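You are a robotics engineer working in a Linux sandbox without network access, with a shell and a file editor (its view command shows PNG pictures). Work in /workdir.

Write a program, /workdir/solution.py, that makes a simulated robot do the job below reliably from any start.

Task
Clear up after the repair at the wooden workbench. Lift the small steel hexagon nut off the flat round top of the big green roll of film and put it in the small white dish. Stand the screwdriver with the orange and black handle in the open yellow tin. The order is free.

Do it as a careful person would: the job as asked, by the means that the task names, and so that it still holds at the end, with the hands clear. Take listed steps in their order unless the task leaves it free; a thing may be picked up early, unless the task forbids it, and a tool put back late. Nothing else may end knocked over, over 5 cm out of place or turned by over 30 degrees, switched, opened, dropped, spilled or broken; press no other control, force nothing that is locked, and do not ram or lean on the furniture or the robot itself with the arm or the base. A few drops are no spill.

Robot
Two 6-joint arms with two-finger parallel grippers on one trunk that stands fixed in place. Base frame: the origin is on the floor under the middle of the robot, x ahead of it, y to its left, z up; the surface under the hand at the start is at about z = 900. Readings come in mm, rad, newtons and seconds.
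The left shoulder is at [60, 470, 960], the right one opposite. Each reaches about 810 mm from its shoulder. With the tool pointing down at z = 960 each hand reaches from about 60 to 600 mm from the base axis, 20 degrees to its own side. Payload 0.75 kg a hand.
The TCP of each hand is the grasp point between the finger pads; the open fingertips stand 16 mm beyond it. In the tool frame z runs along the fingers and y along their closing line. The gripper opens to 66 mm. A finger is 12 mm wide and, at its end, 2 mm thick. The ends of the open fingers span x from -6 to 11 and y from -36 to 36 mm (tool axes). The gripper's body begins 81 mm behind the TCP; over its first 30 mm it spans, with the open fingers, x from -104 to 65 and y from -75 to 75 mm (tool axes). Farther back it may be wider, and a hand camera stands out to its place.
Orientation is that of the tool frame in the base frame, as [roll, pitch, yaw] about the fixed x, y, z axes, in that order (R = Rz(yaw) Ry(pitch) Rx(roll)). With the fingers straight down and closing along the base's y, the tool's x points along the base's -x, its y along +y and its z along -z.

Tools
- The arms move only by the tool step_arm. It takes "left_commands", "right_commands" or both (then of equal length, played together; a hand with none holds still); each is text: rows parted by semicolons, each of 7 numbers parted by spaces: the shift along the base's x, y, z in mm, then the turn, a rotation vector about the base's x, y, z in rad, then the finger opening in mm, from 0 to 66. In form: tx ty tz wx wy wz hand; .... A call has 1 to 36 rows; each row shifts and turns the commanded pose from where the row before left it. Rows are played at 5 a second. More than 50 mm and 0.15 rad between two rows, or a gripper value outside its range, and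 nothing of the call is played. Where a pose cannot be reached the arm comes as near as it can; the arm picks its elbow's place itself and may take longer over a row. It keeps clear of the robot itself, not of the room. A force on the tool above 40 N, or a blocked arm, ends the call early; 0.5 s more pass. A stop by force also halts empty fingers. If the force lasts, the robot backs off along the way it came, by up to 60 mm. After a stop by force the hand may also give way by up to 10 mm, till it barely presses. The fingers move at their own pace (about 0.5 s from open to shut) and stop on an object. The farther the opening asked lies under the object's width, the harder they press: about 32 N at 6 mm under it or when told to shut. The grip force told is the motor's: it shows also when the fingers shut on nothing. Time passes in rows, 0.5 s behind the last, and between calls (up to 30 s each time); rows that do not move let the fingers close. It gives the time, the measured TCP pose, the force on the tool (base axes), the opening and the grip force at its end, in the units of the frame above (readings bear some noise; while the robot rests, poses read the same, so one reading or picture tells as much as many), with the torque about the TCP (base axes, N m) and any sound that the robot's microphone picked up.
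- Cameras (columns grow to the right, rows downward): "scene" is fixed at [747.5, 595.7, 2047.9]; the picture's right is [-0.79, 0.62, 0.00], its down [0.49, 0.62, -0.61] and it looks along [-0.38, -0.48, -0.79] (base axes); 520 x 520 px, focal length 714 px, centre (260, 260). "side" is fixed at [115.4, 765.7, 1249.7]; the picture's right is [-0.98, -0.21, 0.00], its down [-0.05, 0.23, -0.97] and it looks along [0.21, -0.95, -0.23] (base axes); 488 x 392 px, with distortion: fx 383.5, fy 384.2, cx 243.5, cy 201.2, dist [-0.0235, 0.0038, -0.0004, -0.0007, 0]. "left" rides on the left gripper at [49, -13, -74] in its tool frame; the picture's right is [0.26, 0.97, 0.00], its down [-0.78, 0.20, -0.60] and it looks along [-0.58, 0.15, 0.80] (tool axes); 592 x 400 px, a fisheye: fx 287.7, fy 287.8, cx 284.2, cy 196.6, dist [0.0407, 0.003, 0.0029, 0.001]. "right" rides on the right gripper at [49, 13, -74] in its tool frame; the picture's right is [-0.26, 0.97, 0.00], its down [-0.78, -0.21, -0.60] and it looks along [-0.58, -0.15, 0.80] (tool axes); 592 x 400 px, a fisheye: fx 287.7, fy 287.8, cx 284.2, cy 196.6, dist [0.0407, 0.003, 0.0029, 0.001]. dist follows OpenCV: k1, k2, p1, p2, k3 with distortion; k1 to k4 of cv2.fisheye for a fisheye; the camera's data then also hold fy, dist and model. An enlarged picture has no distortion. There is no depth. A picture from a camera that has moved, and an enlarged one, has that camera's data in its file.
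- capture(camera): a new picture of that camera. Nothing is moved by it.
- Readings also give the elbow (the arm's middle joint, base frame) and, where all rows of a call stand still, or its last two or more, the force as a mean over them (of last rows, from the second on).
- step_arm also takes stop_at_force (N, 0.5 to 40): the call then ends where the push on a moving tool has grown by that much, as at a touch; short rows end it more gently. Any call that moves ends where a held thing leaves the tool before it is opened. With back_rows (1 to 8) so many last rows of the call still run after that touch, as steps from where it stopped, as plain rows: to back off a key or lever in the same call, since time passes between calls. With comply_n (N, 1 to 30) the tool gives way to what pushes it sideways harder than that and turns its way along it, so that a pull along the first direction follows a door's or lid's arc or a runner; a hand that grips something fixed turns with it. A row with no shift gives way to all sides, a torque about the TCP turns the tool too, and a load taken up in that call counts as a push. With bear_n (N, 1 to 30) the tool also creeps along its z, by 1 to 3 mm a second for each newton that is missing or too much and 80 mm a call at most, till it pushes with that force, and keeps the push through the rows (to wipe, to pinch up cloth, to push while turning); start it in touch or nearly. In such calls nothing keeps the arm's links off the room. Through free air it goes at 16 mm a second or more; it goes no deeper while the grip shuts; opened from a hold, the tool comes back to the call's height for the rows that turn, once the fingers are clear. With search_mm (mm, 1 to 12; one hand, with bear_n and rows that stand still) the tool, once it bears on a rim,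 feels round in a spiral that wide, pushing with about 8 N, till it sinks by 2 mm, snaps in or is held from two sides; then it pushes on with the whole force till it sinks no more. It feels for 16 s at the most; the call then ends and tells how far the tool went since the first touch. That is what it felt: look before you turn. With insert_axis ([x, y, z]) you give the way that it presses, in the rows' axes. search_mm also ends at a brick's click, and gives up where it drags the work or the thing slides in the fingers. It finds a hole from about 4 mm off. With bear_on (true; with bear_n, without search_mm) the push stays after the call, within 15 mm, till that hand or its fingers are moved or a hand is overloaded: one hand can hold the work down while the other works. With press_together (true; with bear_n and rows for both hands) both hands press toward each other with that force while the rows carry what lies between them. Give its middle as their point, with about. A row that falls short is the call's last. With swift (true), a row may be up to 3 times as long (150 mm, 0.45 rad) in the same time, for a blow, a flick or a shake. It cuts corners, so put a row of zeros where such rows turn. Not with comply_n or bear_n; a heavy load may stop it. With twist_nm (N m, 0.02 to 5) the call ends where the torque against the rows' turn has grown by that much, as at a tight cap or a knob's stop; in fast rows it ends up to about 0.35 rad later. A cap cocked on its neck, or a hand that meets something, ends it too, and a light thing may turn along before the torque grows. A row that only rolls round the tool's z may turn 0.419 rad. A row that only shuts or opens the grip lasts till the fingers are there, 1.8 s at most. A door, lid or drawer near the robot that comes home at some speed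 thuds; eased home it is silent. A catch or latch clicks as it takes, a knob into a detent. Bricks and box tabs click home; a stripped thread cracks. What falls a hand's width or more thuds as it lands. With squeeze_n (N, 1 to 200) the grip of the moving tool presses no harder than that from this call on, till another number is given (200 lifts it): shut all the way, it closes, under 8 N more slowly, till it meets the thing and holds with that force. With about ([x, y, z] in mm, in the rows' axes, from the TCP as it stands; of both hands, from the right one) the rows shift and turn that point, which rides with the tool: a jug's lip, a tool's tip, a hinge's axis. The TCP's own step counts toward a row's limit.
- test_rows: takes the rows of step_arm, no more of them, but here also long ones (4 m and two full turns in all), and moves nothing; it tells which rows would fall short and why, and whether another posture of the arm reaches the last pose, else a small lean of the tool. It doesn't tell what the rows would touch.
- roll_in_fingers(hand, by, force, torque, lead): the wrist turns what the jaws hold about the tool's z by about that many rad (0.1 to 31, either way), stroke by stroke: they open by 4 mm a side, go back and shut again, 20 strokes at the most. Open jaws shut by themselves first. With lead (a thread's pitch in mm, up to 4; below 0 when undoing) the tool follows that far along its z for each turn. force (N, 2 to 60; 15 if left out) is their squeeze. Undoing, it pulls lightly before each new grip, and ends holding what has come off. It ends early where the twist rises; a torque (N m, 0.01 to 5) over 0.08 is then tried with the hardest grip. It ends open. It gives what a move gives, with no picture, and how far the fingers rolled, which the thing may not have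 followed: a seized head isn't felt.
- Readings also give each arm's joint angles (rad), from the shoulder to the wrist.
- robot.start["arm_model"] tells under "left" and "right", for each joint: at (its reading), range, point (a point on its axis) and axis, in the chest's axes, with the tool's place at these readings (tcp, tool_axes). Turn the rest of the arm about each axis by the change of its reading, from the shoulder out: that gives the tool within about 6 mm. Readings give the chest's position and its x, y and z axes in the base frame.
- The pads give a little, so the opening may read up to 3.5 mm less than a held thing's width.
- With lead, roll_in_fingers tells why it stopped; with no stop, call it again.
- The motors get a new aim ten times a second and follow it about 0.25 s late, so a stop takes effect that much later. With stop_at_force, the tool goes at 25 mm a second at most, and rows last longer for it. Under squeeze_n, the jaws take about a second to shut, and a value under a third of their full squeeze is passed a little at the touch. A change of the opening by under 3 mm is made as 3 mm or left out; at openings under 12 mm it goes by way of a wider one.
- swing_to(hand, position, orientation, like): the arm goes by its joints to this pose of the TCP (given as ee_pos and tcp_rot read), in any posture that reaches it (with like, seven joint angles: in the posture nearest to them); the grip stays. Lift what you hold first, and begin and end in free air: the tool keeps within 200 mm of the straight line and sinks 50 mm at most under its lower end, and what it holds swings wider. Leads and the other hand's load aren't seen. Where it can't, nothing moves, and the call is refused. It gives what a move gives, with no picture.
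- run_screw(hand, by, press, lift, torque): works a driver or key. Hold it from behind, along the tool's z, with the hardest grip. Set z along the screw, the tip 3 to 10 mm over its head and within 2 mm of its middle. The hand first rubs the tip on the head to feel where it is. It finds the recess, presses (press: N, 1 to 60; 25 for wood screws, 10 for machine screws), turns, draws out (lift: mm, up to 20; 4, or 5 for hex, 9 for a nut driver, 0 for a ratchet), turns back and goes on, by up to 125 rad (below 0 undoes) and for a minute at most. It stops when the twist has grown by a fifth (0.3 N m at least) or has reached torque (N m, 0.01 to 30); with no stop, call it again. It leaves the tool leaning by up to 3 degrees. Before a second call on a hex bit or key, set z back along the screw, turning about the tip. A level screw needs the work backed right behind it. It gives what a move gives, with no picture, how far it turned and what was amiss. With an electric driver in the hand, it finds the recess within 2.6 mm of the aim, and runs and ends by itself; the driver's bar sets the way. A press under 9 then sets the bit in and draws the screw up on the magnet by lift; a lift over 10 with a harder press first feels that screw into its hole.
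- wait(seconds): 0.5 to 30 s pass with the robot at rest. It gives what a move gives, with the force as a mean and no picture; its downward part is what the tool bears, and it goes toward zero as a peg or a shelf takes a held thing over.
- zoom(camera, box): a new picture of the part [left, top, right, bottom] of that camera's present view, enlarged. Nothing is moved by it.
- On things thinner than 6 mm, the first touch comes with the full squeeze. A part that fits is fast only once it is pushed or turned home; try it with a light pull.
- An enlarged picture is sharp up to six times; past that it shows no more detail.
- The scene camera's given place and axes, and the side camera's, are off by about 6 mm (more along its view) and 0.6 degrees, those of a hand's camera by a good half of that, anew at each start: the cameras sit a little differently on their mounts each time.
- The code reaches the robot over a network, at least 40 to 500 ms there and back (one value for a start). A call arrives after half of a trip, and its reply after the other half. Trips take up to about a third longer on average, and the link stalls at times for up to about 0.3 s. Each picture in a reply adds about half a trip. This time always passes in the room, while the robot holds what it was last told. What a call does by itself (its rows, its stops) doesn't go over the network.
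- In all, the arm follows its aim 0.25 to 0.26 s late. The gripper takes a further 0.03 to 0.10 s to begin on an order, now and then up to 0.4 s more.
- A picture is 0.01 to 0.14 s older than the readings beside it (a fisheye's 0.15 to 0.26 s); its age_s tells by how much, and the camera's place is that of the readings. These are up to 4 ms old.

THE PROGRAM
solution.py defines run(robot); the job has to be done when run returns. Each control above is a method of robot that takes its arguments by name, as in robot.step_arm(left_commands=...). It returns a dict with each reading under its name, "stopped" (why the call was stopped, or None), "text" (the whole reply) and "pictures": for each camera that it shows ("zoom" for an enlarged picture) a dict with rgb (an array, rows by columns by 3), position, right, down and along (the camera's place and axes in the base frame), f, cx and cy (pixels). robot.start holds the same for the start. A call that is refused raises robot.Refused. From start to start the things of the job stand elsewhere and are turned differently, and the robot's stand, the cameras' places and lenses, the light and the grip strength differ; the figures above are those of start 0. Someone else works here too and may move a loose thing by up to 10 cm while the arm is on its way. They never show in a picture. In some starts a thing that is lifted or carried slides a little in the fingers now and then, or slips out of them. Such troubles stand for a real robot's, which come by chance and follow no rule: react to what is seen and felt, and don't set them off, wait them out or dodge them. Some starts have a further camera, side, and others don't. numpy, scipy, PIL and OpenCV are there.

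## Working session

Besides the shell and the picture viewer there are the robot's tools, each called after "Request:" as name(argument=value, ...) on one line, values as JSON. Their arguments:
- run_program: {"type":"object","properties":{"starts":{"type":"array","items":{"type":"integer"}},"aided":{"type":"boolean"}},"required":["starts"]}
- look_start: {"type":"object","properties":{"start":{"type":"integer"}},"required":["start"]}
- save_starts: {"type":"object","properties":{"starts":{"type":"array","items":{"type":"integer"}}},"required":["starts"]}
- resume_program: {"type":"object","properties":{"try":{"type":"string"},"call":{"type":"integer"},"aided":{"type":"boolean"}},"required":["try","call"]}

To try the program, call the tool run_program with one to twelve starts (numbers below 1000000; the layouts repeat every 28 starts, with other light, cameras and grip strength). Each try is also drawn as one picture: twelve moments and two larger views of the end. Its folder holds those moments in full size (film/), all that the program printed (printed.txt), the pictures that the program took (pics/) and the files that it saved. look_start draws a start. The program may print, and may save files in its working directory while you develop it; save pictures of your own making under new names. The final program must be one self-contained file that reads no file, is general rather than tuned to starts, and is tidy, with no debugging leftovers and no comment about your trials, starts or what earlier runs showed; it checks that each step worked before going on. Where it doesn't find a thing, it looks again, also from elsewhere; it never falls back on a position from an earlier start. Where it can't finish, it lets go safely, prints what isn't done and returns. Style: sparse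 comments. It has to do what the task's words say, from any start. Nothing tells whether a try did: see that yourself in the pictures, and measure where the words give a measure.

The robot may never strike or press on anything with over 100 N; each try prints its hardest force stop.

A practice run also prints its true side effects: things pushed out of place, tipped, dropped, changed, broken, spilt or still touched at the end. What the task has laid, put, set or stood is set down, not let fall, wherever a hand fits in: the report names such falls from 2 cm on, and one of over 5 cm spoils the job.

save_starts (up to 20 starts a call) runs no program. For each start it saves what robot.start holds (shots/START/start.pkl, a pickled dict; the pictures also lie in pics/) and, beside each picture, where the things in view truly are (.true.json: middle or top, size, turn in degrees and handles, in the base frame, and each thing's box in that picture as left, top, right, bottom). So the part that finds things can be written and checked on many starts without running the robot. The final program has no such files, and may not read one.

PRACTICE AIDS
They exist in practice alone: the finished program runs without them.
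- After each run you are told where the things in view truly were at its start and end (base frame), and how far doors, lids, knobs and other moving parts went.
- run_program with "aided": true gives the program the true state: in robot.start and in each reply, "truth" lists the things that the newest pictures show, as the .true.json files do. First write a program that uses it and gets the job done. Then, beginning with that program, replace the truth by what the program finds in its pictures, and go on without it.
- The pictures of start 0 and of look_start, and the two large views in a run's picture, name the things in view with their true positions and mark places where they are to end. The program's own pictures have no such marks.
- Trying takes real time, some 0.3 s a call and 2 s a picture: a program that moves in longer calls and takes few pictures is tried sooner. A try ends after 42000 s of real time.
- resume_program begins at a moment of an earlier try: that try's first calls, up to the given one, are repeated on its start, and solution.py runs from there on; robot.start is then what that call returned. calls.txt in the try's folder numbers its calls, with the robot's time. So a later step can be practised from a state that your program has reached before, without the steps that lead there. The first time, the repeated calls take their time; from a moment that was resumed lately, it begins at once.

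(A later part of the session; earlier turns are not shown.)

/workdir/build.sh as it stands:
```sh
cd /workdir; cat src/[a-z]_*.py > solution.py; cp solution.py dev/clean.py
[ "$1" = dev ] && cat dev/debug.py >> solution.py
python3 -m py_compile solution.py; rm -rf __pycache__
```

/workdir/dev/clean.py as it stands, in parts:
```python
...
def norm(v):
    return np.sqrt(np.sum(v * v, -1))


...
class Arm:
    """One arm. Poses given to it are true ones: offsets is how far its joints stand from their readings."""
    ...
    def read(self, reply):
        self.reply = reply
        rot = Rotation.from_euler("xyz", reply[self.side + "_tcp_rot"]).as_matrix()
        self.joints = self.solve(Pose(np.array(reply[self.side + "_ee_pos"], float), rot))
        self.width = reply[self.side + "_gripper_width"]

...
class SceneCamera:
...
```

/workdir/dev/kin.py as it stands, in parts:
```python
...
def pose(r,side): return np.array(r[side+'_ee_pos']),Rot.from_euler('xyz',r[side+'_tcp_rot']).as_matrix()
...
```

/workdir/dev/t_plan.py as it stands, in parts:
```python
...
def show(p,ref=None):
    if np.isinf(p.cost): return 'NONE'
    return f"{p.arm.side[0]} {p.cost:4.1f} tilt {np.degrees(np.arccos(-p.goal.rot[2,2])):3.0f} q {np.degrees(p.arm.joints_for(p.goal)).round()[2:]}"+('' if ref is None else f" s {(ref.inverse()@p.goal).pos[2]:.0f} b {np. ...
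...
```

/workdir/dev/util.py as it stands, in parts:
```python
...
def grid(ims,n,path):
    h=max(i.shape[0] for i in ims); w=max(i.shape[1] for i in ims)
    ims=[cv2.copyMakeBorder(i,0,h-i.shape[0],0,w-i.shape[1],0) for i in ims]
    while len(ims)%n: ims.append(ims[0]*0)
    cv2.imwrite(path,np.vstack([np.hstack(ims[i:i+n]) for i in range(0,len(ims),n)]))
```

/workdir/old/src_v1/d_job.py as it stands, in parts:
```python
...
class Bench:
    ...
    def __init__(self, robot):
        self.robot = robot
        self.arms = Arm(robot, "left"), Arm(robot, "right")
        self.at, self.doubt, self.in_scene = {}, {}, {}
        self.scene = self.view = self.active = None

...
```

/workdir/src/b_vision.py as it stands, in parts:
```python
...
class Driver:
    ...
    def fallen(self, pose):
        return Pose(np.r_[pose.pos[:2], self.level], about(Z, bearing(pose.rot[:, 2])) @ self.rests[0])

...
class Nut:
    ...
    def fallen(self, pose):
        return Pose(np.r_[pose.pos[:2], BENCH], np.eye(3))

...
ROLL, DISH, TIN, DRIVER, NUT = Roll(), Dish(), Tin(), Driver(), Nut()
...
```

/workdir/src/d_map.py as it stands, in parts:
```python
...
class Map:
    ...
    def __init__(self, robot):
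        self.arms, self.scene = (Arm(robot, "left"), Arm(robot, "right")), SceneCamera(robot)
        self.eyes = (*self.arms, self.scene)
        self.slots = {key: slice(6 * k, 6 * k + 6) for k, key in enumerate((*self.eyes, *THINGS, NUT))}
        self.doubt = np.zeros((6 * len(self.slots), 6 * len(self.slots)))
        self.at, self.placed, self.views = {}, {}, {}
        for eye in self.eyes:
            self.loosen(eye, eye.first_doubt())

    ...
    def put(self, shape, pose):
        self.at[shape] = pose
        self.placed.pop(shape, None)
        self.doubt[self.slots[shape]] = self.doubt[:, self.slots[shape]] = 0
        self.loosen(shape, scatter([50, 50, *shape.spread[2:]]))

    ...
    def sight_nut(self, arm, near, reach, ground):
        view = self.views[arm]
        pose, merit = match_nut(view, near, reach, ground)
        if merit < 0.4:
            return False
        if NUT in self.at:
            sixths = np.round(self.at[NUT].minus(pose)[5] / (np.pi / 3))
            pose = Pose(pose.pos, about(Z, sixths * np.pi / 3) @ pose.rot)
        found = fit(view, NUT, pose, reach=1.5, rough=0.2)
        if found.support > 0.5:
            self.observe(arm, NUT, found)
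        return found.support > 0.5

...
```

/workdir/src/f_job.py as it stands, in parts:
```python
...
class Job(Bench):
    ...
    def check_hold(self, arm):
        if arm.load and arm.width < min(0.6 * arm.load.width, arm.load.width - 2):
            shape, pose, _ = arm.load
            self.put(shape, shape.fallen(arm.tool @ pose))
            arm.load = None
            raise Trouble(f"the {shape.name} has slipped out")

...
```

```bash
cd /workdir && python3 - <<'EOF'
p='src/d_map.py'; s=open(p).read()
s=s.replace("""        self.arms, self.scene = (Arm(robot, "left"), Arm(robot, "right")), SceneCamera(robot)
""","""        self.robot = robot
        self.arms, self.scene = (Arm(robot, "left"), Arm(robot, "right")), SceneCamera(robot)
""")
s=s.replace("""        if NUT in self.at:
            sixths""","""        if NUT in self.at and norm(self.at[NUT].pos - pose.pos) > 15:
            del self.at[NUT]
        if NUT in self.at:
            sixths""")
open(p,'w').write(s)
p='src/f_job.py'; s=open(p).read()
s=s.replace("""        else:
            self.put(shape, shape.fallen(arm.tool @ pose))
""","""        elif shape is DRIVER:
            self.put(shape, shape.fallen(arm.tool @ pose))
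""")
open(p,'w').write(s)
EOF
sh build.sh dev; cat runs/016_start3/printed.txt; head -c 600 runs/016_start3/calls.txt
```

```text
Done: the nut is in the dish
Done: the screwdriver stands in the tin
cpu 4 clock 100.6
1 0.8 s swing_to
2 4.4 s step_arm
3 4.5 s capture
4 4.8 s capture
5 9.5 s step_arm
6 9.6 s capture
7 9.8 s capture
8 13.5 s step_arm
9 13.6 s capture
10 15.1 s step_arm
11 17.8 s step_arm
12 17.8 s capture
13 18.0 s capture
14 19.9 s step_arm
15 20.0 s capture
16 20.2 s capture
17 21.5 s step_arm
18 22.5 s step_arm
19 23.5 s step_arm
20 24.5 s step_arm
21 25.5 s step_arm
22 25.7 s capture
23 26.0 s capture
24 27.1 s step_arm
25 28.1 s step_arm
26 29.3 s step_arm
27 30.2 s step_arm
28 31.2 s step_arm
29 31.3 s capture
30 31.5 s capture
31 32.8 s step_arm
32 34.6 s step_arm
33 37.5 s step_arm
34
```

Request:
run_program(starts=[0,1,2,4,5,6,7,9], aided=true)

```text
start 0: the program ran to its end; ended at 135 s after 77 calls; force stops 0; side effects: none; picture: runs/017_start0/film.png
truly, at the start (base frame, mm): nut middle [452.0, 230.0, 1034.0], turned -90.0 degrees; oven dish top [271.0, 257.0, 904.0], turned 19.0 degrees; cross screwdriver middle [442.0, 27.0, 915.0], turned 166.0 degrees; tea tin middle [522.0, -147.0, 952.0], turned 51.0 degrees; scrubbing brush middle [367.0, -650.0, 942.0], turned 0.0 degrees; drying dish middle [271.0, 257.0, 915.0], turned 19.0 degrees; rubber mallet middle [417.0, -400.0, 929.0], turned 0.0 degrees; hex key middle [417.0, -250.0, 902.0], turned -70.0 degrees; film roll middle [517.0, 230.0, 965.0], turned -90.0 degrees; seal jaw middle [617.0, -370.0, 920.0], turned -96.0 degrees; pull wheel middle [650.0, -540.0, 930.0], turned -96.0 degrees
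truly, at the end (base frame, mm): nut middle [274.0, 257.0, 908.0], turned -106.0 degrees; oven dish top [271.0, 257.0, 904.0], turned 19.0 degrees; cross screwdriver middle [534.0, -139.0, 994.0], turned -154.0 degrees; tea tin middle [523.0, -147.0, 952.0], turned 52.0 degrees; scrubbing brush middle [367.0, -650.0, 942.0], turned 0.0 degrees; rubber mallet middle [417.0, -400.0, 929.0], turned 0.0 degrees; drying dish middle [271.0, 257.0, 915.0], turned 19.0 degrees; hex key middle [417.0, -250.0, 902.0], turned -70.0 degrees; film roll middle [517.0, 230.0, 965.0], turned -90.0 degrees; seal jaw middle [617.0, -370.0, 920.0], turned -96.0 degrees; pull wheel middle [650.0, -540.0, 930.0], turned -96.0 degrees
Done: the nut is in the dish
Done: the screwdriver stands in the tin
cpu 4 clock 134.6

start 1: the program ran to its end; ended at 142 s after 106 calls; force stops 0; side effects: none; picture: runs/017_start1/film.png
truly, at the start (base frame, mm): nut middle [485.0, 143.0, 1034.0], turned -90.0 degrees; oven dish top [305.0, 165.0, 904.0], turned 139.0 degrees; cross screwdriver middle [397.0, -33.0, 915.0], turned 173.0 degrees; tea tin middle [497.0, -211.0, 952.0], turned -66.0 degrees; drying dish middle [305.0, 165.0, 915.0], turned 139.0 degrees; hex key middle [450.0, -337.0, 902.0], turned -70.0 degrees; scrubbing brush middle [367.0, -700.0, 942.0], turned 0.0 degrees; rubber mallet middle [450.0, -487.0, 929.0], turned 0.0 degrees; film roll middle [550.0, 143.0, 965.0], turned -90.0 degrees; seal jaw middle [650.0, -457.0, 920.0], turned -96.0 degrees; pull wheel middle [650.0, -590.0, 930.0], turned -96.0 degrees
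truly, at the end (base frame, mm): nut middle [307.0, 167.0, 908.0], turned -150.0 degrees; oven dish top [305.0, 165.0, 904.0], turned 139.0 degrees; cross screwdriver middle [511.0, -216.0, 994.0], turned 148.0 degrees; tea tin middle [498.0, -212.0, 952.0], turned -66.0 degrees; hex key middle [450.0, -337.0, 902.0], turned -70.0 degrees; scrubbing brush middle [367.0, -700.0, 942.0], turned 0.0 degrees; rubber mallet middle [450.0, -487.0, 929.0], turned 0.0 degrees; drying dish middle [305.0, 165.0, 915.0], turned 139.0 degrees; seal jaw middle [650.0, -457.0, 920.0], turned -96.0 degrees; pull wheel middle [650.0, -590.0, 930.0], turned -96.0 degrees
Trying again: the nut isn't where it was
Done: the nut is in the dish
Done: the screwdriver stands in the tin
cpu 4 clock 141.6

start 2: the program ran to its end; ended at 229 s after 190 calls; force stops 0; side effects: none; picture: runs/017_start2/film.png
truly, at the start (base frame, mm): nut middle [485.0, 137.0, 1034.0], turned -90.0 degrees; oven dish top [272.0, 263.0, 904.0], turned 174.0 degrees; cross screwdriver middle [402.0, -16.0, 915.0], turned -5.0 degrees; tea tin middle [342.0, -154.0, 952.0], turned 174.0 degrees; drying dish middle [272.0, 263.0, 915.0], turned 174.0 degrees; hex key middle [450.0, -343.0, 902.0], turned -70.0 degrees; scrubbing brush middle [367.0, -700.0, 942.0], turned 0.0 degrees; rubber mallet middle [450.0, -493.0, 929.0], turned 0.0 degrees; film roll middle [550.0, 137.0, 965.0], turned -90.0 degrees; seal jaw middle [650.0, -463.0, 920.0], turned -96.0 degrees; pull wheel middle [650.0, -590.0, 930.0], turned -96.0 degrees
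truly, at the end (base frame, mm): nut middle [272.0, 262.0, 908.0], turned -30.0 degrees; oven dish top [272.0, 263.0, 904.0], turned 174.0 degrees; cross screwdriver middle [339.0, -138.0, 994.0], turned -95.0 degrees; tea tin middle [342.0, -152.0, 952.0], turned 173.0 degrees; hex key middle [450.0, -343.0, 902.0], turned -70.0 degrees; drying dish middle [272.0, 263.0, 915.0], turned 174.0 degrees; scrubbing brush middle [367.0, -700.0, 942.0], turned 0.0 degrees; rubber mallet middle [450.0, -493.0, 929.0], turned 0.0 degrees; seal jaw middle [650.0, -463.0, 920.0], turned -96.0 degrees; pull wheel middle [650.0, -590.0, 930.0], turned -96.0 degrees
Trying again: the nut isn't where it was
Done: the nut is in the dish
   STOP stopped in row 7 (right hand): the held thing left the tool; the commanded pose is now the measured one | ['left_contact_force: [-2.4, 2.0, -2.8]', 'left_grip_force: 0.0', 'right_contact_force: [-1.1, -0.7, -0.4]', 'right_grip_force: 24.3']
Trying again: the right arm was stopped: stopped in row 7 (right hand): the held thing left the tool; the commanded pose is now the measured one
the screwdriver has slipped out
   STOP stopped in row 8 (right hand): the held thing left the tool; the commanded pose is now the measured one | ['left_contact_force: [-1.0, 0.1, -0.8]', 'left_grip_force: 0.1', 'right_contact_force: [-2.4, -5.3, -1.8]', 'right_grip_force: 23.9']
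Trying again: the right arm was stopped: stopped in row 8 (right hand): the held thing left the tool; the commanded pose is now the measured one
the screwdriver has slipped out
Trying again: the screwdriver isn't where it was
Trying again: the screwdriver isn't where it was
Trying again: the screwdriver isn't where it was
Done: the screwdriver stands in the tin
cpu 9 clock 229.2

start 4: the program ran to its end; ended at 145 s after 107 calls; force stops 0; side effects: none; picture: runs/017_start4/film.png
truly, at the start (base frame, mm): nut middle [535.0, 119.0, 1034.0], turned -90.0 degrees; oven dish top [379.0, 127.0, 904.0], turned 106.0 degrees; cross screwdriver middle [376.0, -101.0, 915.0], turned -96.0 degrees; tea tin middle [588.0, -99.0, 952.0], turned -15.0 degrees; hex key middle [500.0, -361.0, 902.0], turned -70.0 degrees; scrubbing brush middle [417.0, -700.0, 942.0], turned 0.0 degrees; rubber mallet middle [500.0, -511.0, 929.0], turned 0.0 degrees; drying dish middle [379.0, 127.0, 915.0], turned 106.0 degrees
truly, at the end (base frame, mm): nut middle [382.0, 122.0, 908.0], turned 47.0 degrees; oven dish top [379.0, 127.0, 904.0], turned 106.0 degrees; cross screwdriver middle [594.0, -86.0, 994.0], turned -122.0 degrees; tea tin middle [588.0, -98.0, 952.0], turned -15.0 degrees; hex key middle [500.0, -361.0, 902.0], turned -70.0 degrees; scrubbing brush middle [417.0, -700.0, 942.0], turned 0.0 degrees; rubber mallet middle [500.0, -511.0, 929.0], turned 0.0 degrees; drying dish middle [379.0, 127.0, 915.0], turned 106.0 degrees
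Trying again: the nut isn't where it was
Done: the nut is in the dish
Done: the screwdriver stands in the tin
cpu 6 clock 144.8

start 5: the program ran to its end; ended at 518 s after 272 calls; force stops 0; side effects: none; picture: runs/017_start5/film.png
truly, at the start (base frame, mm): nut middle [535.0, 169.0, 1034.0], turned -90.0 degrees; oven dish top [336.0, 42.0, 904.0], turned 136.0 degrees; cross screwdriver middle [563.0, -88.0, 915.0], turned 1.0 degrees; tea tin middle [547.0, -183.0, 952.0], turned -132.0 degrees; drying dish middle [336.0, 42.0, 915.0], turned 136.0 degrees; film roll middle [600.0, 169.0, 965.0], turned -90.0 degrees; hex key middle [500.0, -311.0, 902.0], turned -70.0 degrees
truly, at the end (base frame, mm): nut middle [336.0, 40.0, 908.0], turned -104.0 degrees; oven dish top [336.0, 42.0, 904.0], turned 136.0 degrees; cross screwdriver middle [546.0, -205.0, 990.0], turned 96.0 degrees; tea tin middle [547.0, -185.0, 952.0], turned -132.0 degrees; hex key middle [500.0, -311.0, 902.0], turned -70.0 degrees; rubber mallet middle [500.0, -461.0, 929.0], turned 0.0 degrees; scrubbing brush middle [417.0, -750.0, 942.0], turned 0.0 degrees
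truly, parts that move: spares chest pull wheel drawer slides from 0 (shut) to 337 (open) mm: 0 at the start, 0 to 0 on the way, 0 at the end
Done: the nut is in the dish
solution.py:409: RuntimeWarning: Mean of empty slice.
  return Fit(start, start, None, None, 0.0, shown.mean())
  ret = ret.dtype.type(ret / rcount)
Trying again: the screwdriver isn't to be seen
Trying again: the screwdriver isn't to be seen
     MOVED screwdriver [ 548.9 -319.2  915.5] -> [ 311.9 -206.2  915.5]
Trying again: the screwdriver isn't to be seen
Trying again: the screwdriver isn't to be seen
     MOVED screwdriver [ 279.2 -204.6  915.5] -> [ 538.  -323.5  915.5]
Trying again: the screwdriver isn't to be seen
Trying again: the screwdriver isn't to be seen
Trying again: the screwdriver isn't to be seen
Not done: the screwdriver stands in the tin
cpu 19 clock 517.6

start 6: the program ran to its end; ended at 186 s after 116 calls; force stops 0; side effects: none; picture: runs/017_start6/film.png
truly, at the start (base frame, mm): nut middle [535.0, 174.0, 1034.0], turned -90.0 degrees; oven dish top [344.0, 151.0, 904.0], turned 47.0 degrees; cross screwdriver middle [598.0, -21.0, 915.0], turned 27.0 degrees; tea tin middle [392.0, -176.0, 952.0], turned -11.0 degrees; scrubbing brush middle [417.0, -650.0, 942.0], turned 0.0 degrees; hex key middle [500.0, -306.0, 902.0], turned -70.0 degrees; rubber mallet middle [500.0, -456.0, 929.0], turned 0.0 degrees
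truly, at the end (base frame, mm): nut middle [346.0, 154.0, 908.0], turned -103.0 degrees; oven dish top [344.0, 151.0, 904.0], turned 47.0 degrees; cross screwdriver middle [391.0, -163.0, 994.0], turned -89.0 degrees; tea tin middle [392.0, -176.0, 952.0], turned -12.0 degrees; scrubbing brush middle [417.0, -650.0, 942.0], turned 0.0 degrees; hex key middle [500.0, -306.0, 902.0], turned -70.0 degrees; rubber mallet middle [500.0, -456.0, 929.0], turned 0.0 degrees; drying dish middle [344.0, 151.0, 915.0], turned 47.0 degrees
Trying again: the nut isn't where it was
Done: the nut is in the dish
Trying again: the screwdriver isn't where it was
Done: the screwdriver stands in the tin
cpu 5 clock 186.2

start 7: the program ran to its end; ended at 424 s after 220 calls; force stops 0; side effects: none; picture: runs/017_start7/film.png
truly, at the start (base frame, mm): nut middle [485.0, 232.0, 1034.0], turned -90.0 degrees; oven dish top [298.0, 268.0, 904.0], turned 154.0 degrees; cross screwdriver middle [588.0, 53.0, 915.0], turned -8.0 degrees; tea tin middle [354.0, -121.0, 952.0], turned -118.0 degrees; scrubbing brush middle [367.0, -600.0, 942.0], turned 0.0 degrees; drying dish middle [298.0, 268.0, 915.0], turned 154.0 degrees; rubber mallet middle [450.0, -398.0, 929.0], turned 0.0 degrees; film roll middle [550.0, 232.0, 965.0], turned -90.0 degrees; hex key middle [450.0, -248.0, 902.0], turned -70.0 degrees; pull wheel middle [650.0, -490.0, 930.0], turned -96.0 degrees; seal jaw middle [650.0, -368.0, 920.0], turned -96.0 degrees
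truly, at the end (base frame, mm): nut middle [299.0, 272.0, 908.0], turned -105.0 degrees; oven dish top [298.0, 268.0, 904.0], turned 154.0 degrees; cross screwdriver middle [588.0, 53.0, 915.0], turned -8.0 degrees; tea tin middle [354.0, -121.0, 952.0], turned -118.0 degrees; scrubbing brush middle [367.0, -600.0, 942.0], turned 0.0 degrees; drying dish middle [298.0, 268.0, 915.0], turned 154.0 degrees; rubber mallet middle [450.0, -398.0, 929.0], turned 0.0 degrees; hex key middle [450.0, -248.0, 902.0], turned -70.0 degrees; film roll middle [550.0, 232.0, 965.0], turned -90.0 degrees; pull wheel middle [650.0, -490.0, 930.0], turned -96.0 degrees; seal jaw middle [650.0, -368.0, 920.0], turned -96.0 degrees
Done: the nut is in the dish
     MOVED dish [295.8 263.5 900. ] -> [295.8 263.5 900. ]
Trying again: the screwdriver isn't where it was
Trying again: the screwdriver isn't where it was
Trying again: the screwdriver isn't where it was
Trying again: the screwdriver isn't where it was
Trying again: the screwdriver isn't where it was
Trying again: the screwdriver isn't where it was
Trying again: the screwdriver isn't where it was
Trying again: the screwdriver isn't where it was
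Not done: the screwdriver stands in the tin
cpu 8 clock 423.8

start 9: the program ran to its end; ended at 134 s after 108 calls; force stops 0; side effects: none; picture: runs/017_start9/film.png
truly, at the start (base frame, mm): nut middle [535.0, 123.0, 1034.0], turned -90.0 degrees; oven dish top [330.0, 167.0, 904.0], turned 39.0 degrees; cross screwdriver middle [413.0, -61.0, 915.0], turned 77.0 degrees; tea tin middle [593.0, -93.0, 952.0], turned 142.0 degrees; drying dish middle [330.0, 167.0, 915.0], turned 39.0 degrees; hex key middle [500.0, -357.0, 902.0], turned -70.0 degrees; scrubbing brush middle [417.0, -700.0, 942.0], turned 0.0 degrees; rubber mallet middle [500.0, -507.0, 929.0], turned 0.0 degrees; film roll middle [600.0, 123.0, 965.0], turned -90.0 degrees
truly, at the end (base frame, mm): nut middle [330.0, 169.0, 908.0], turned -96.0 degrees; oven dish top [330.0, 167.0, 904.0], turned 39.0 degrees; cross screwdriver middle [571.0, -95.0, 990.0], turned 1.0 degrees; tea tin middle [591.0, -93.0, 952.0], turned 142.0 degrees; hex key middle [500.0, -357.0, 902.0], turned -70.0 degrees; scrubbing brush middle [417.0, -700.0, 942.0], turned 0.0 degrees; rubber mallet middle [500.0, -507.0, 929.0], turned 0.0 degrees; drying dish middle [330.0, 167.0, 915.0], turned 39.0 degrees
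Trying again: the nut isn't where it was
Done: the nut is in the dish
Done: the screwdriver stands in the tin
cpu 5 clock 134.5
```

```bash
cd /workdir
cat > dev/lg.sh <<'EOF'
# usage: lg.sh run from_pattern nlines
grep -v "scene - False" /workdir/runs/$1/log.txt | sed -n "/$2/,\$p" | head -${3:-40} | sed -E 's/ lag \[[^]]*\]( \[[^]]*\])?//; s/\| (tin|dis|scr|nut)\[.*\| dq/| dq/; s/  +/ /g' | cut -c1-200
EOF
sh dev/lg.sh 017_start7 "Done: the nut" 22; echo; sh dev/lg.sh 017_start2 "take screw" 75; echo; grep -n "standing" runs/017_start*/log.txt | grep -v "\['0.[0-3]" | cut -c1-150 | head -20
```

```text
Done: the nut is in the dish
[60.6] #21 scene tin True | film 0.95/0.75 dish 1.00/1.00 scre 0.93/1.00 tin 0.96/1.00 | tin[-5.5 -9. ] dis[-2.4 -6. ] scr[-4.1 -7.7] nut[-1.7 -6.4]
[67.9] swing left to [ 0. -19. 91. 0. 109. 0.] left [-3.3 -0.2 3.7] w 66.0
[75.8] swing right to [ 37. 3. 68. 18. 95. 131.] left [ 0.3 -3.2 0.3] w 66.0
[75.8] #22 right tin True | fing 0.56/1.00 tin 1.00/1.00 | dq [-0.6 0.2 0.7 2.4 0.1 0.5] tcp [ 346.2 -177.2 1166.9]
 standing False ['0.00/0.64'] 
[75.8] #23 scene screwdriver True | film 0.94/0.75 tin 0.96/1.00 dish 1.00/1.00 scre 0.87/1.00 | tin[-4.7 -9.6] dis[-2.2 -6.5] scr[-3.2 -7.9] nut[-1.4 -6.9]
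[79.6] swing right to [ 36. 22. 61. 19. 55. 149.] left [-2.4 1.1 -1.5] w 66.0
 MOVED dish [295.8 263.5 900. ] -> [295.8 263.5 900. ]
[79.6] #24 right screwdriver True | fing 0.99/1.00 film 0.65/0.44 tin 0.91/0.61 dish 0.94/1.00 scre 0.94/1.00 | dq [-0.9 -3.3 3.8 3.2 -2.4 0.6] tcp [ 506.4 -83.3 1119.3]
take screwdriver left cost 2.8 z [ 66. 11. -74.] x [-74. 29. -61.] rel [-10.2 -2.9 -62.5]
[81.4] grip 58 -> 58.1
[89.0] swing right to [ 0. -19. 91. 0. 109. 0.] left [-0.3 1. 6.3] w 66.0
[94.2] swing left to [-61. 36. 57. 45. 74. -52.] left [-0.8 2.5 -1.9] w 58.1
[94.2] #26 left screwdriver True | fing 0.81/1.00 film 0.56/0.44 scre 0.76/1.00 | dq [ 1.2 -0.7 0.6 -4.1 -0.1 -0.2] tcp [ 455.2 43.8 1000.2]
[97.5] move by [ 45.7 6.2 -51.5] x1 left [-1.9 -1.5 -0.6] w 58.1
[97.5] #28 left screwdriver True | fing 0.78/1.00 film 0.58/0.16 scre 0.62/1.00 | dq [ 1.1 -0.8 0.6 -4. -0.1 -0.2] tcp [498.3 48. 949.4]
[105.0] move by [ 22.6 5.6 -22.9] x5 left [-0.5 -2.6 3.3] w 58.1
[105.0] #30 left screwdriver False | fing 0.76/1.00 film 0.59/0.11 scre 0.51/0.99 | dq [ 1.1 -0.9 0.6 -4. -0.1 -0.2] tcp [520.3 51. 929.8]
Trying again: the screwdriver isn't where it was
[108.7] move by [-65.2 -8.9 71.1] x1 left [ 8.5 8.8 -17.4] w 58.1
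[110.1] grip 66 -> 66.0

take screwdriver right cost 0.4 z [ 32. -4. -95.] x [-94. 12. -33.] rel [ -6.8 -0. -56.9]
[82.8] grip 58 -> 58.1
[87.3] swing right to [ 67. 33. 52. -18. 92. 72.] left [-0.1 -0.1 -1.5] w 58.1
[87.3] #32 right screwdriver True | fing 0.96/1.00 film 0.86/0.19 tin 0.97/0.33 scre 0.84/1.00 | dq [ 0.7 -1.4 2.3 0.1 -2.4 2.9] tcp [ 312.7 -8.2 1009.9]
[89.8] move by [ 22.3 -2.3 -60.2] x1 left [-2.1 3.3 5.8] w 58.1
[89.8] #34 right screwdriver True | film 0.56/0.16 tin 1.00/0.16 scre 0.79/1.00 | dq [ 0.6 -1.5 2.4 0.2 -2.5 2.9] tcp [333.4 -7.7 956.1]
[91.8] move by [ 10.8 -4. -34.7] x1 left [0.5 0.7 0.1] w 58.1
[91.8] #36 right screwdriver True | scre 0.65/0.97 | dq [ 0.5 -1.5 2.5 0.2 -2.5 2.9] tcp [345. -11.3 921.1]
[93.4] grip 0 -> 31.9
 STOP stopped in row 7 (right hand): the held thing left the tool; the commanded pose is now the measured one | ['left_contact_force: [-2.4, 2.0, -2.8]', 'left_grip_force: 0.0', 'right_contact_force: 
Trying again: the right arm was stopped: stopped in row 7 (right hand): the held thing left the tool; the commanded pose is now the measured one
the screwdriver has slipped out
[97.2] grip 66 -> 66.0
[97.2] #37 scene tin True | film 0.97/0.83 scre 0.92/0.86 tin 0.89/1.00 | tin[-0.1 -0.8] dis[ 0.9 -0.4] nut[0.4 0.1] scr[ 0.2 -5. ]
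[102.5] swing right to [ 34. 1. 70. 18. 97. 125.] left [ 1.4 -0.1 8.4] w 66.0
[102.5] #38 right tin True | scre 0.86/0.43 tin 1.00/1.00 | dq [ 0.4 -1.3 1.6 0.5 -2.3 2.6] tcp [ 344.3 -200.7 1182.5]
 standing False ['0.14/0.88', '0.00/0.69', '0.00/0.66'] 
[102.5] #39 scene screwdriver True | film 0.97/0.83 tin 0.89/1.00 dish 1.00/1.00 scre 0.87/1.00 | tin[0.7 0.5] dis[1.4 0.3] nut[0.8 0.8] scr[ 0.8 -3.6]
[104.9] swing right to [ 44. 25. 52. 15. 90. 133.] left [ 0.2 -4.2 -5.4] w 66.0
[104.9] #40 right screwdriver True | tin 0.98/1.00 scre 0.92/1.00 | dq [ 0.1 -1.3 1.5 0.6 -2.1 2.4] tcp [ 394.3 -73.2 1091.2]
take screwdriver right cost 0.4 z [ 33. -6. -94.] x [-93. 17. -34.] rel [ -6.8 0. -56.9]
[106.3] grip 58 -> 58.1
[110.3] swing right to [ 70. 34. 51. -20. 93. 77.] left [-0.3 -0.2 1. ] w 58.1
[110.3] #42 right screwdriver True | film 0.81/0.13 tin 0.92/0.28 scre 0.79/1.00 | dq [ 0.1 -0.9 1.2 0.9 -2.1 2.6] tcp [ 303.4 -1.1 1014.8]
[112.7] move by [ 24.3 -4.9 -64.4] x1 left [-1.4 0.8 6.5] w 58.1
[112.7] #44 right screwdriver True | film 0.50/0.12 tin 0.94/0.20 scre 0.74/1.00 | dq [ 0.1 -0.9 1.1 0.9 -2.1 2.7] tcp [326.7 -4.9 957.5]
[114.8] move by [ 11. -3.2 -35.3] x1 left [ 1. 0.6 -0.8] w 58.1
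[114.8] #46 right screwdriver True | tin 1.00/0.09 scre 0.64/0.97 | dq [ 0. -0.9 1.2 0.8 -2.1 2.7] tcp [338.9 -7.9 920.8]
[116.4] grip 0 -> 31.9
 STOP stopped in row 8 (right hand): the held thing left the tool; the commanded pose is now the measured one | ['left_contact_force: [-1.0, 0.1, -0.8]', 'left_grip_force: 0.1', 'right_contact_force: 
Trying again: the right arm was stopped: stopped in row 8 (right hand): the held thing left the tool; the commanded pose is now the measured one
the screwdriver has slipped out
[120.8] grip 66 -> 66.0
[120.8] #47 scene tin True | film 0.97/0.83 dish 0.96/0.43 scre 0.92/1.00 tin 0.85/1.00 | tin[2.1 1.5] dis[2.1 1.4] nut[1.4 1.7] scr[0.4 2.8]
[125.8] swing right to [ 34. 1. 71. 18. 97. 125.] left [0.4 1.1 7.2] w 66.0
[125.8] #48 right tin True | scre 0.82/0.74 tin 1.00/1.00 | dq [ 0. -0.8 0.7 1. -1.8 2.7] tcp [ 344.3 -197.8 1179.1]
 standing False ['0.00/0.96', '0.00/0.68', '0.00/0.98', '0.00/0.67'] 
[125.8] #49 scene screwdriver True | film 0.97/0.83 tin 0.79/1.00 dish 1.00/1.00 scre 0.89/1.00 | tin[2.1 2. ] dis[2.2 1.6] nut[1.5 2. ] scr[1. 3.6]
[128.4] swing right to [ 45. 20. 60. 15. 86. 133.] left [-0.7 -4.2 -4.9] w 66.0
[128.4] #50 right screwdriver True | tin 0.95/1.00 scre 0.90/1.00 | dq [-0. -0.8 0.6 0.9 -1.7 2.5] tcp [ 375.7 -80.4 1091.5]
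take screwdriver right cost 0.6 z [ 49. -6. -87.] x [-86. 11. -50.] rel [ -6.9 0. -58.1]
[129.9] grip 58 -> 58.1
[134.1] swing right to [ 77. 26. 69. -31. 85. 84.] left [1. 1.3 5.3] w 58.1
[134.1] #52 right screwdriver True | film 0.71/0.13 tin 1.00/0.23 scre 0.76/1.00 | dq [ 0.1 -0.6 0.5 1.1 -1.8 2.4] tcp [ 270.1 -12.2 1014. ]
[136.7] move by [ 34.4 -6.9 -65.1] x1 left [-3.2 -0.1 1.9] w 58.1
[136.7] #54 right screwdriver True | tin 1.00/0.15 scre 0.63/1.00 | dq [ 0.2 -0.7 0.6 1. -1.9 2.5] tcp [300.5 -18.9 950.9]
[138.6] move by [ 19.7 -2.2 -28.1] x1 left [-1. -0.4 -1.1] w 57.6
[138.6] #56 right screwdriver False | tin 0.90/0.11 scre 0.58/0.97 | dq [ 0.2 -0.7 0.7 1. -1.9 2.5] tcp [319.4 -21.7 921.6]
Trying again: the screwdriver isn't where it was
[141.4] move by [-48.4 7. 88. ] x1 left [ 4.6 -1.4 -8.5] w 58.1
[143.0] grip 66 -> 66.0
[143.0] #57 scene tin True | film 0.97/0.83 dish 1.00/1.00 scre 0.90/1.00 tin 0.79/1.00 | tin[2.7 2.6] dis[2.5 1.9] nut[1.7 2.4] scr[2.3 4.5]
[147.9] swing right to [ 43. 5. 63. 7. 101. 147.] left [0.8 0.7 2.3] w 66.0
[147.9] #58 right tin True | scre 0.88/0.55 tin 1.00/1.00 | dq [ 0.1 -0.7 0.5 1. -1.8 2.5] tcp [ 339.5 -174.9 1177.9]
 standing False ['0.17/0.89', '0.00/0.55', '0.00/0.75'] 
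[147.9] #59 scene screwdriver True | film 0.97/0.83 tin 0.80/1.00 dish 1.00/1.00 scre 0.90/1.00 | tin[2.7 3.1] dis[2.6 2.1] nut[1.8 2.6] scr[2.2 4.8]
[150.1] swing right to [ 45. 20. 59. 15. 87. 133.] left [-0.7 -5.3 -0.5] w 66.0
[150.1] #60 right screwdriver True | tin 0.95/1.00 scre 0.91/1.00 | dq [ 0. -0.7 0.4 0.9 -1.7 2.3] tcp [ 377.1 -80.9 1095.5]
take screwdriver right cost 0.6 z [ 48. -6. -87.] x [-87. 11. -49.] rel [ -6.9 0. -58.1]
[151.4] grip 58 -> 58.1
[155.6] swing right to [ 76. 26. 68. -30. 85. 84.] left [ 0.8 -0.8 7.3] w 58.1
[155.6] #62 right screwdriver True | film 0.70/0.13 tin 0.96/0.25 scre 0.80/1.00 | dq [ 0.1 -0.5 0.4 1. -1.9 2.3] tcp [ 271.4 -13.6 1016.5]
[158.2] move by [ 34. -4.9 -67.2] x1 left [-2.7 1.1 0.3] w 58.1
[158.2] #64 right screwdriver True | tin 1.00/0.15 scre 0.69/1.00 | dq [ 0.2 -0.7 0.4 1. -1.9 2.4] tcp [302.3 -17.2 950.5]
[160.0] move by [ 18.3 -2.9 -27.4] x1 left [ 0.1 -0.1 0.1] w 58.1
[160.0] #66 right screwdriver False | tin 1.00/0.11 scre 0.61/0.96 | dq [ 0.2 -0.7 0.5 1. -2. 2.4] tcp [320.9 -20.3 923.1]
Trying again: the screwdriver isn't where it was
[162.8] move by [-48.7 6.2 87.3] x1 left [ 3.6 -0.6 -9.5] w 58.1
[164.4] grip 66 -> 66.0
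[164.4] #67 scene tin True | film 0.97/0.83 dish 1.00/1.00 scre 0.91/1.00 tin 0.79/1.00 | tin[3.3 3.4] dis[2.9 2.5] nut[1.9 2.8] scr[2.7 5.7]
[169.2] swing right to [ 43. 5. 63. 7. 101. 148.] left [0.4 0.6 2.5] w 66.0
[169.2] #68 right tin True | scre 0.88/0.54 tin 1.00/1.00 | dq [ 0.2 -0.7 0.3 0.9 -1.8 2.3] tcp [ 339.2 -174.2 1177.8]
 standing False ['0.21/0.88', '0.00/0.56', '0.00/0.75'] 
[169.2] #69 scene screwdriver True | film 0.97/0.83 tin 0.80/1.00 dish 1.00/1.00 scre 0.90/1.00 | tin[3.3 3.8] dis[2.9 2.6] nut[2. 2.9] scr[2.6 5.8]
[171.4] swing right to [ 45. 20. 59. 15. 87. 134.] left [ 0.1 -4.5 2.1] w 66.0

runs/017_start0/log.txt:90:     standing True ['0.79/1.00', '0.79/1.00', '0.25/1.00', '0.75/1.00'] [-36.2 -27.6 -89. ]
runs/017_start1/log.txt:119:     standing True ['0.73/1.00', '0.72/1.00', '0.73/1.00', '0.19/0.78'] [-34.   19.8 -91.9]
runs/017_start2/log.txt:222:     standing True ['0.62/1.00', '0.00/0.46', '0.00/0.50', '0.62/1.00'] [  2.3 -52.9 -84.8]
runs/017_start4/log.txt:82:     standing False [] 
runs/017_start4/log.txt:118:     standing True ['0.66/1.00', '0.71/1.00', '0.23/0.76', '0.69/1.00'] [-25.1 -40.4 -87.9]
runs/017_start5/log.txt:91:     standing False ['0.56/1.00'] 
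runs/017_start5/log.txt:95:     standing False ['0.57/0.96', '0.17/0.59', '0.14/1.00', '0.22/1.00'] 
runs/017_start6/log.txt:134:     standing True ['0.63/0.89', '0.00/0.52', '0.65/0.88', '0.00/0.43'] [  4.7 -54.9 -83.4]
runs/017_start9/log.txt:119:     standing True ['0.49/1.00'] [ 50.2   1.  -86.5]
```

```bash
cd /workdir/dev && cat > show.py <<'EOF'
# show.py run:index ...  -> /tmp/show.jpg (cells of the sheets)
import sys, cv2, numpy as np
from util import grid
ims=[]
for a in sys.argv[1:]:
    run,ks=a.split(':')
    for k in map(int,ks.split(',')):
        s=cv2.imread(f'/workdir/runs/{run}/sheet{k//12}.jpg'); r,c=divmod(k%12,3)
        ims.append(s[r*400:r*400+400,c*592:c*592+592])
grid(ims,3 if len(ims)!=4 else 2,'/tmp/show.jpg')
EOF
python3 show.py 017_start2:36,46,56 017_start7:26,28,30; sh lg.sh 017_start5 "load s" 24; python3 show.py 017_start2:36,46,56 017_start7:26,28,30 017_start5:37,38,39
```

```text
 load s [ -8.1 1.2 -59. ] axis [-86. 0. 52.] err [-0.1 -2.9 0.2]
[95.3] swing right to [ 2. 22. 65. 83. 81. 96.] left [ 0.8 0.1 -0.3] w 31.2
[95.3] #31 right tin True | scre 0.54/0.81 film 0.92/0.34 tin 0.98/0.65 | dq [ 1.3 0.4 -0.7 -4.7 0.6 1.7] tcp [ 548. -247. 1194.9]
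 load s [ -8.9 1.7 -60. ] axis [-85. 1. 53.] err [ 0.1 -1. 3.6]
[97.2] swing right to [ 2. 22. 66. 82. 81. 95.] left [ 1.5 0.6 -0.6] w 31.2
[97.2] #32 right tin True | scre 0.58/0.79 film 0.90/0.33 tin 0.96/0.59 | dq [ 1.3 0.3 -0.6 -4.8 0.5 1.7] tcp [ 548.3 -250.5 1185.7]
 load s [ -8.7 1.5 -59.7] axis [-84. 0. 54.] err [ 0.1 -1.3 3.9]
[99.7] move by [ -1.6 8.4 -58.3] x1 left [-0.5 -2.5 0.2] w 31.2
[99.7] #33 right tin True | scre 0.46/0.82 film 0.92/0.39 dish 0.95/0.40 tin 0.95/0.50 | dq [ 1.3 0.4 -0.8 -4.8 0.7 1.8] tcp [ 546.1 -244.7 1128.3]
 load s [ -8.9 1.3 -59.7] axis [-84. 2. 53.] err [ 2. -1.3 4. ]
[102.0] move by [ 0.3 11.1 -56.7] x1 left [-1.2 -0.1 2.4] w 31.2
[102.0] #34 right tin True | scre 0.46/0.80 film 0.80/0.32 dish 0.74/0.65 tin 0.95/0.44 | dq [ 1.3 0.3 -0.7 -4.7 0.6 1.9] tcp [ 545.2 -233.9 1074.4]
 load s [ -8.9 1.7 -59.8] axis [-85. 1. 53.] err [ 1.9 -1.2 4.2]
[103.8] move by [ 1.4 2.5 -18.5] x1 left [ 0.7 -0.6 0.5] w 31.2
[105.1] grip 66 -> 65.9
[107.4] move by [ -9. -87.2 18.7] x1 left [ 1.7 2.2 -5.2] w 65.9
[107.4] #35 right tin True | fing 0.99/1.00 film 0.80/0.67 dish 0.85/1.00 tin 0.82/1.00 | dq [ 1.4 0.2 -0.7 -4.8 0.6 1.8] tcp [ 539.7 -316.4 1069.9]
 standing False ['0.56/1.00'] 
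[107.4] #36 scene tin True | film 0.86/0.92 dish 0.94/1.00 tin 0.87/1.00 | tin[ 0.2 -3.2] dis[ 0.7 -3.4] nut[-0.1 -2.9]
[112.4] swing right to [ 17. 17. 53. 24. 87. 140.] left [ 0.7 -1.3 0.7] w 65.9
[112.4] #37 right tin True | dish 0.94/1.00 tin 0.71/1.00 | dq [ 1.4 0.2 -0.6 -4.9 0.6 1.6] tcp [ 513.8 -247.7 1162.8]
 standing False ['0.57/0.96', '0.17/0.59', '0.14/1.00', '0.22/1.00'] 
[112.4] #38 scene screwdriver False | film 0.86/0.92 tin 0.88/1.00 dish 0.96/1.00 scre 0.60/0.73 | tin[ 0.2 -3.5] dis[ 0.4 -3.2] nut[-0.1 -2.8]
[115.9] swing right to [ 17. -4. 86. 17. 90. 123.] left [2.7 0.7 3.3] w 65.9
```

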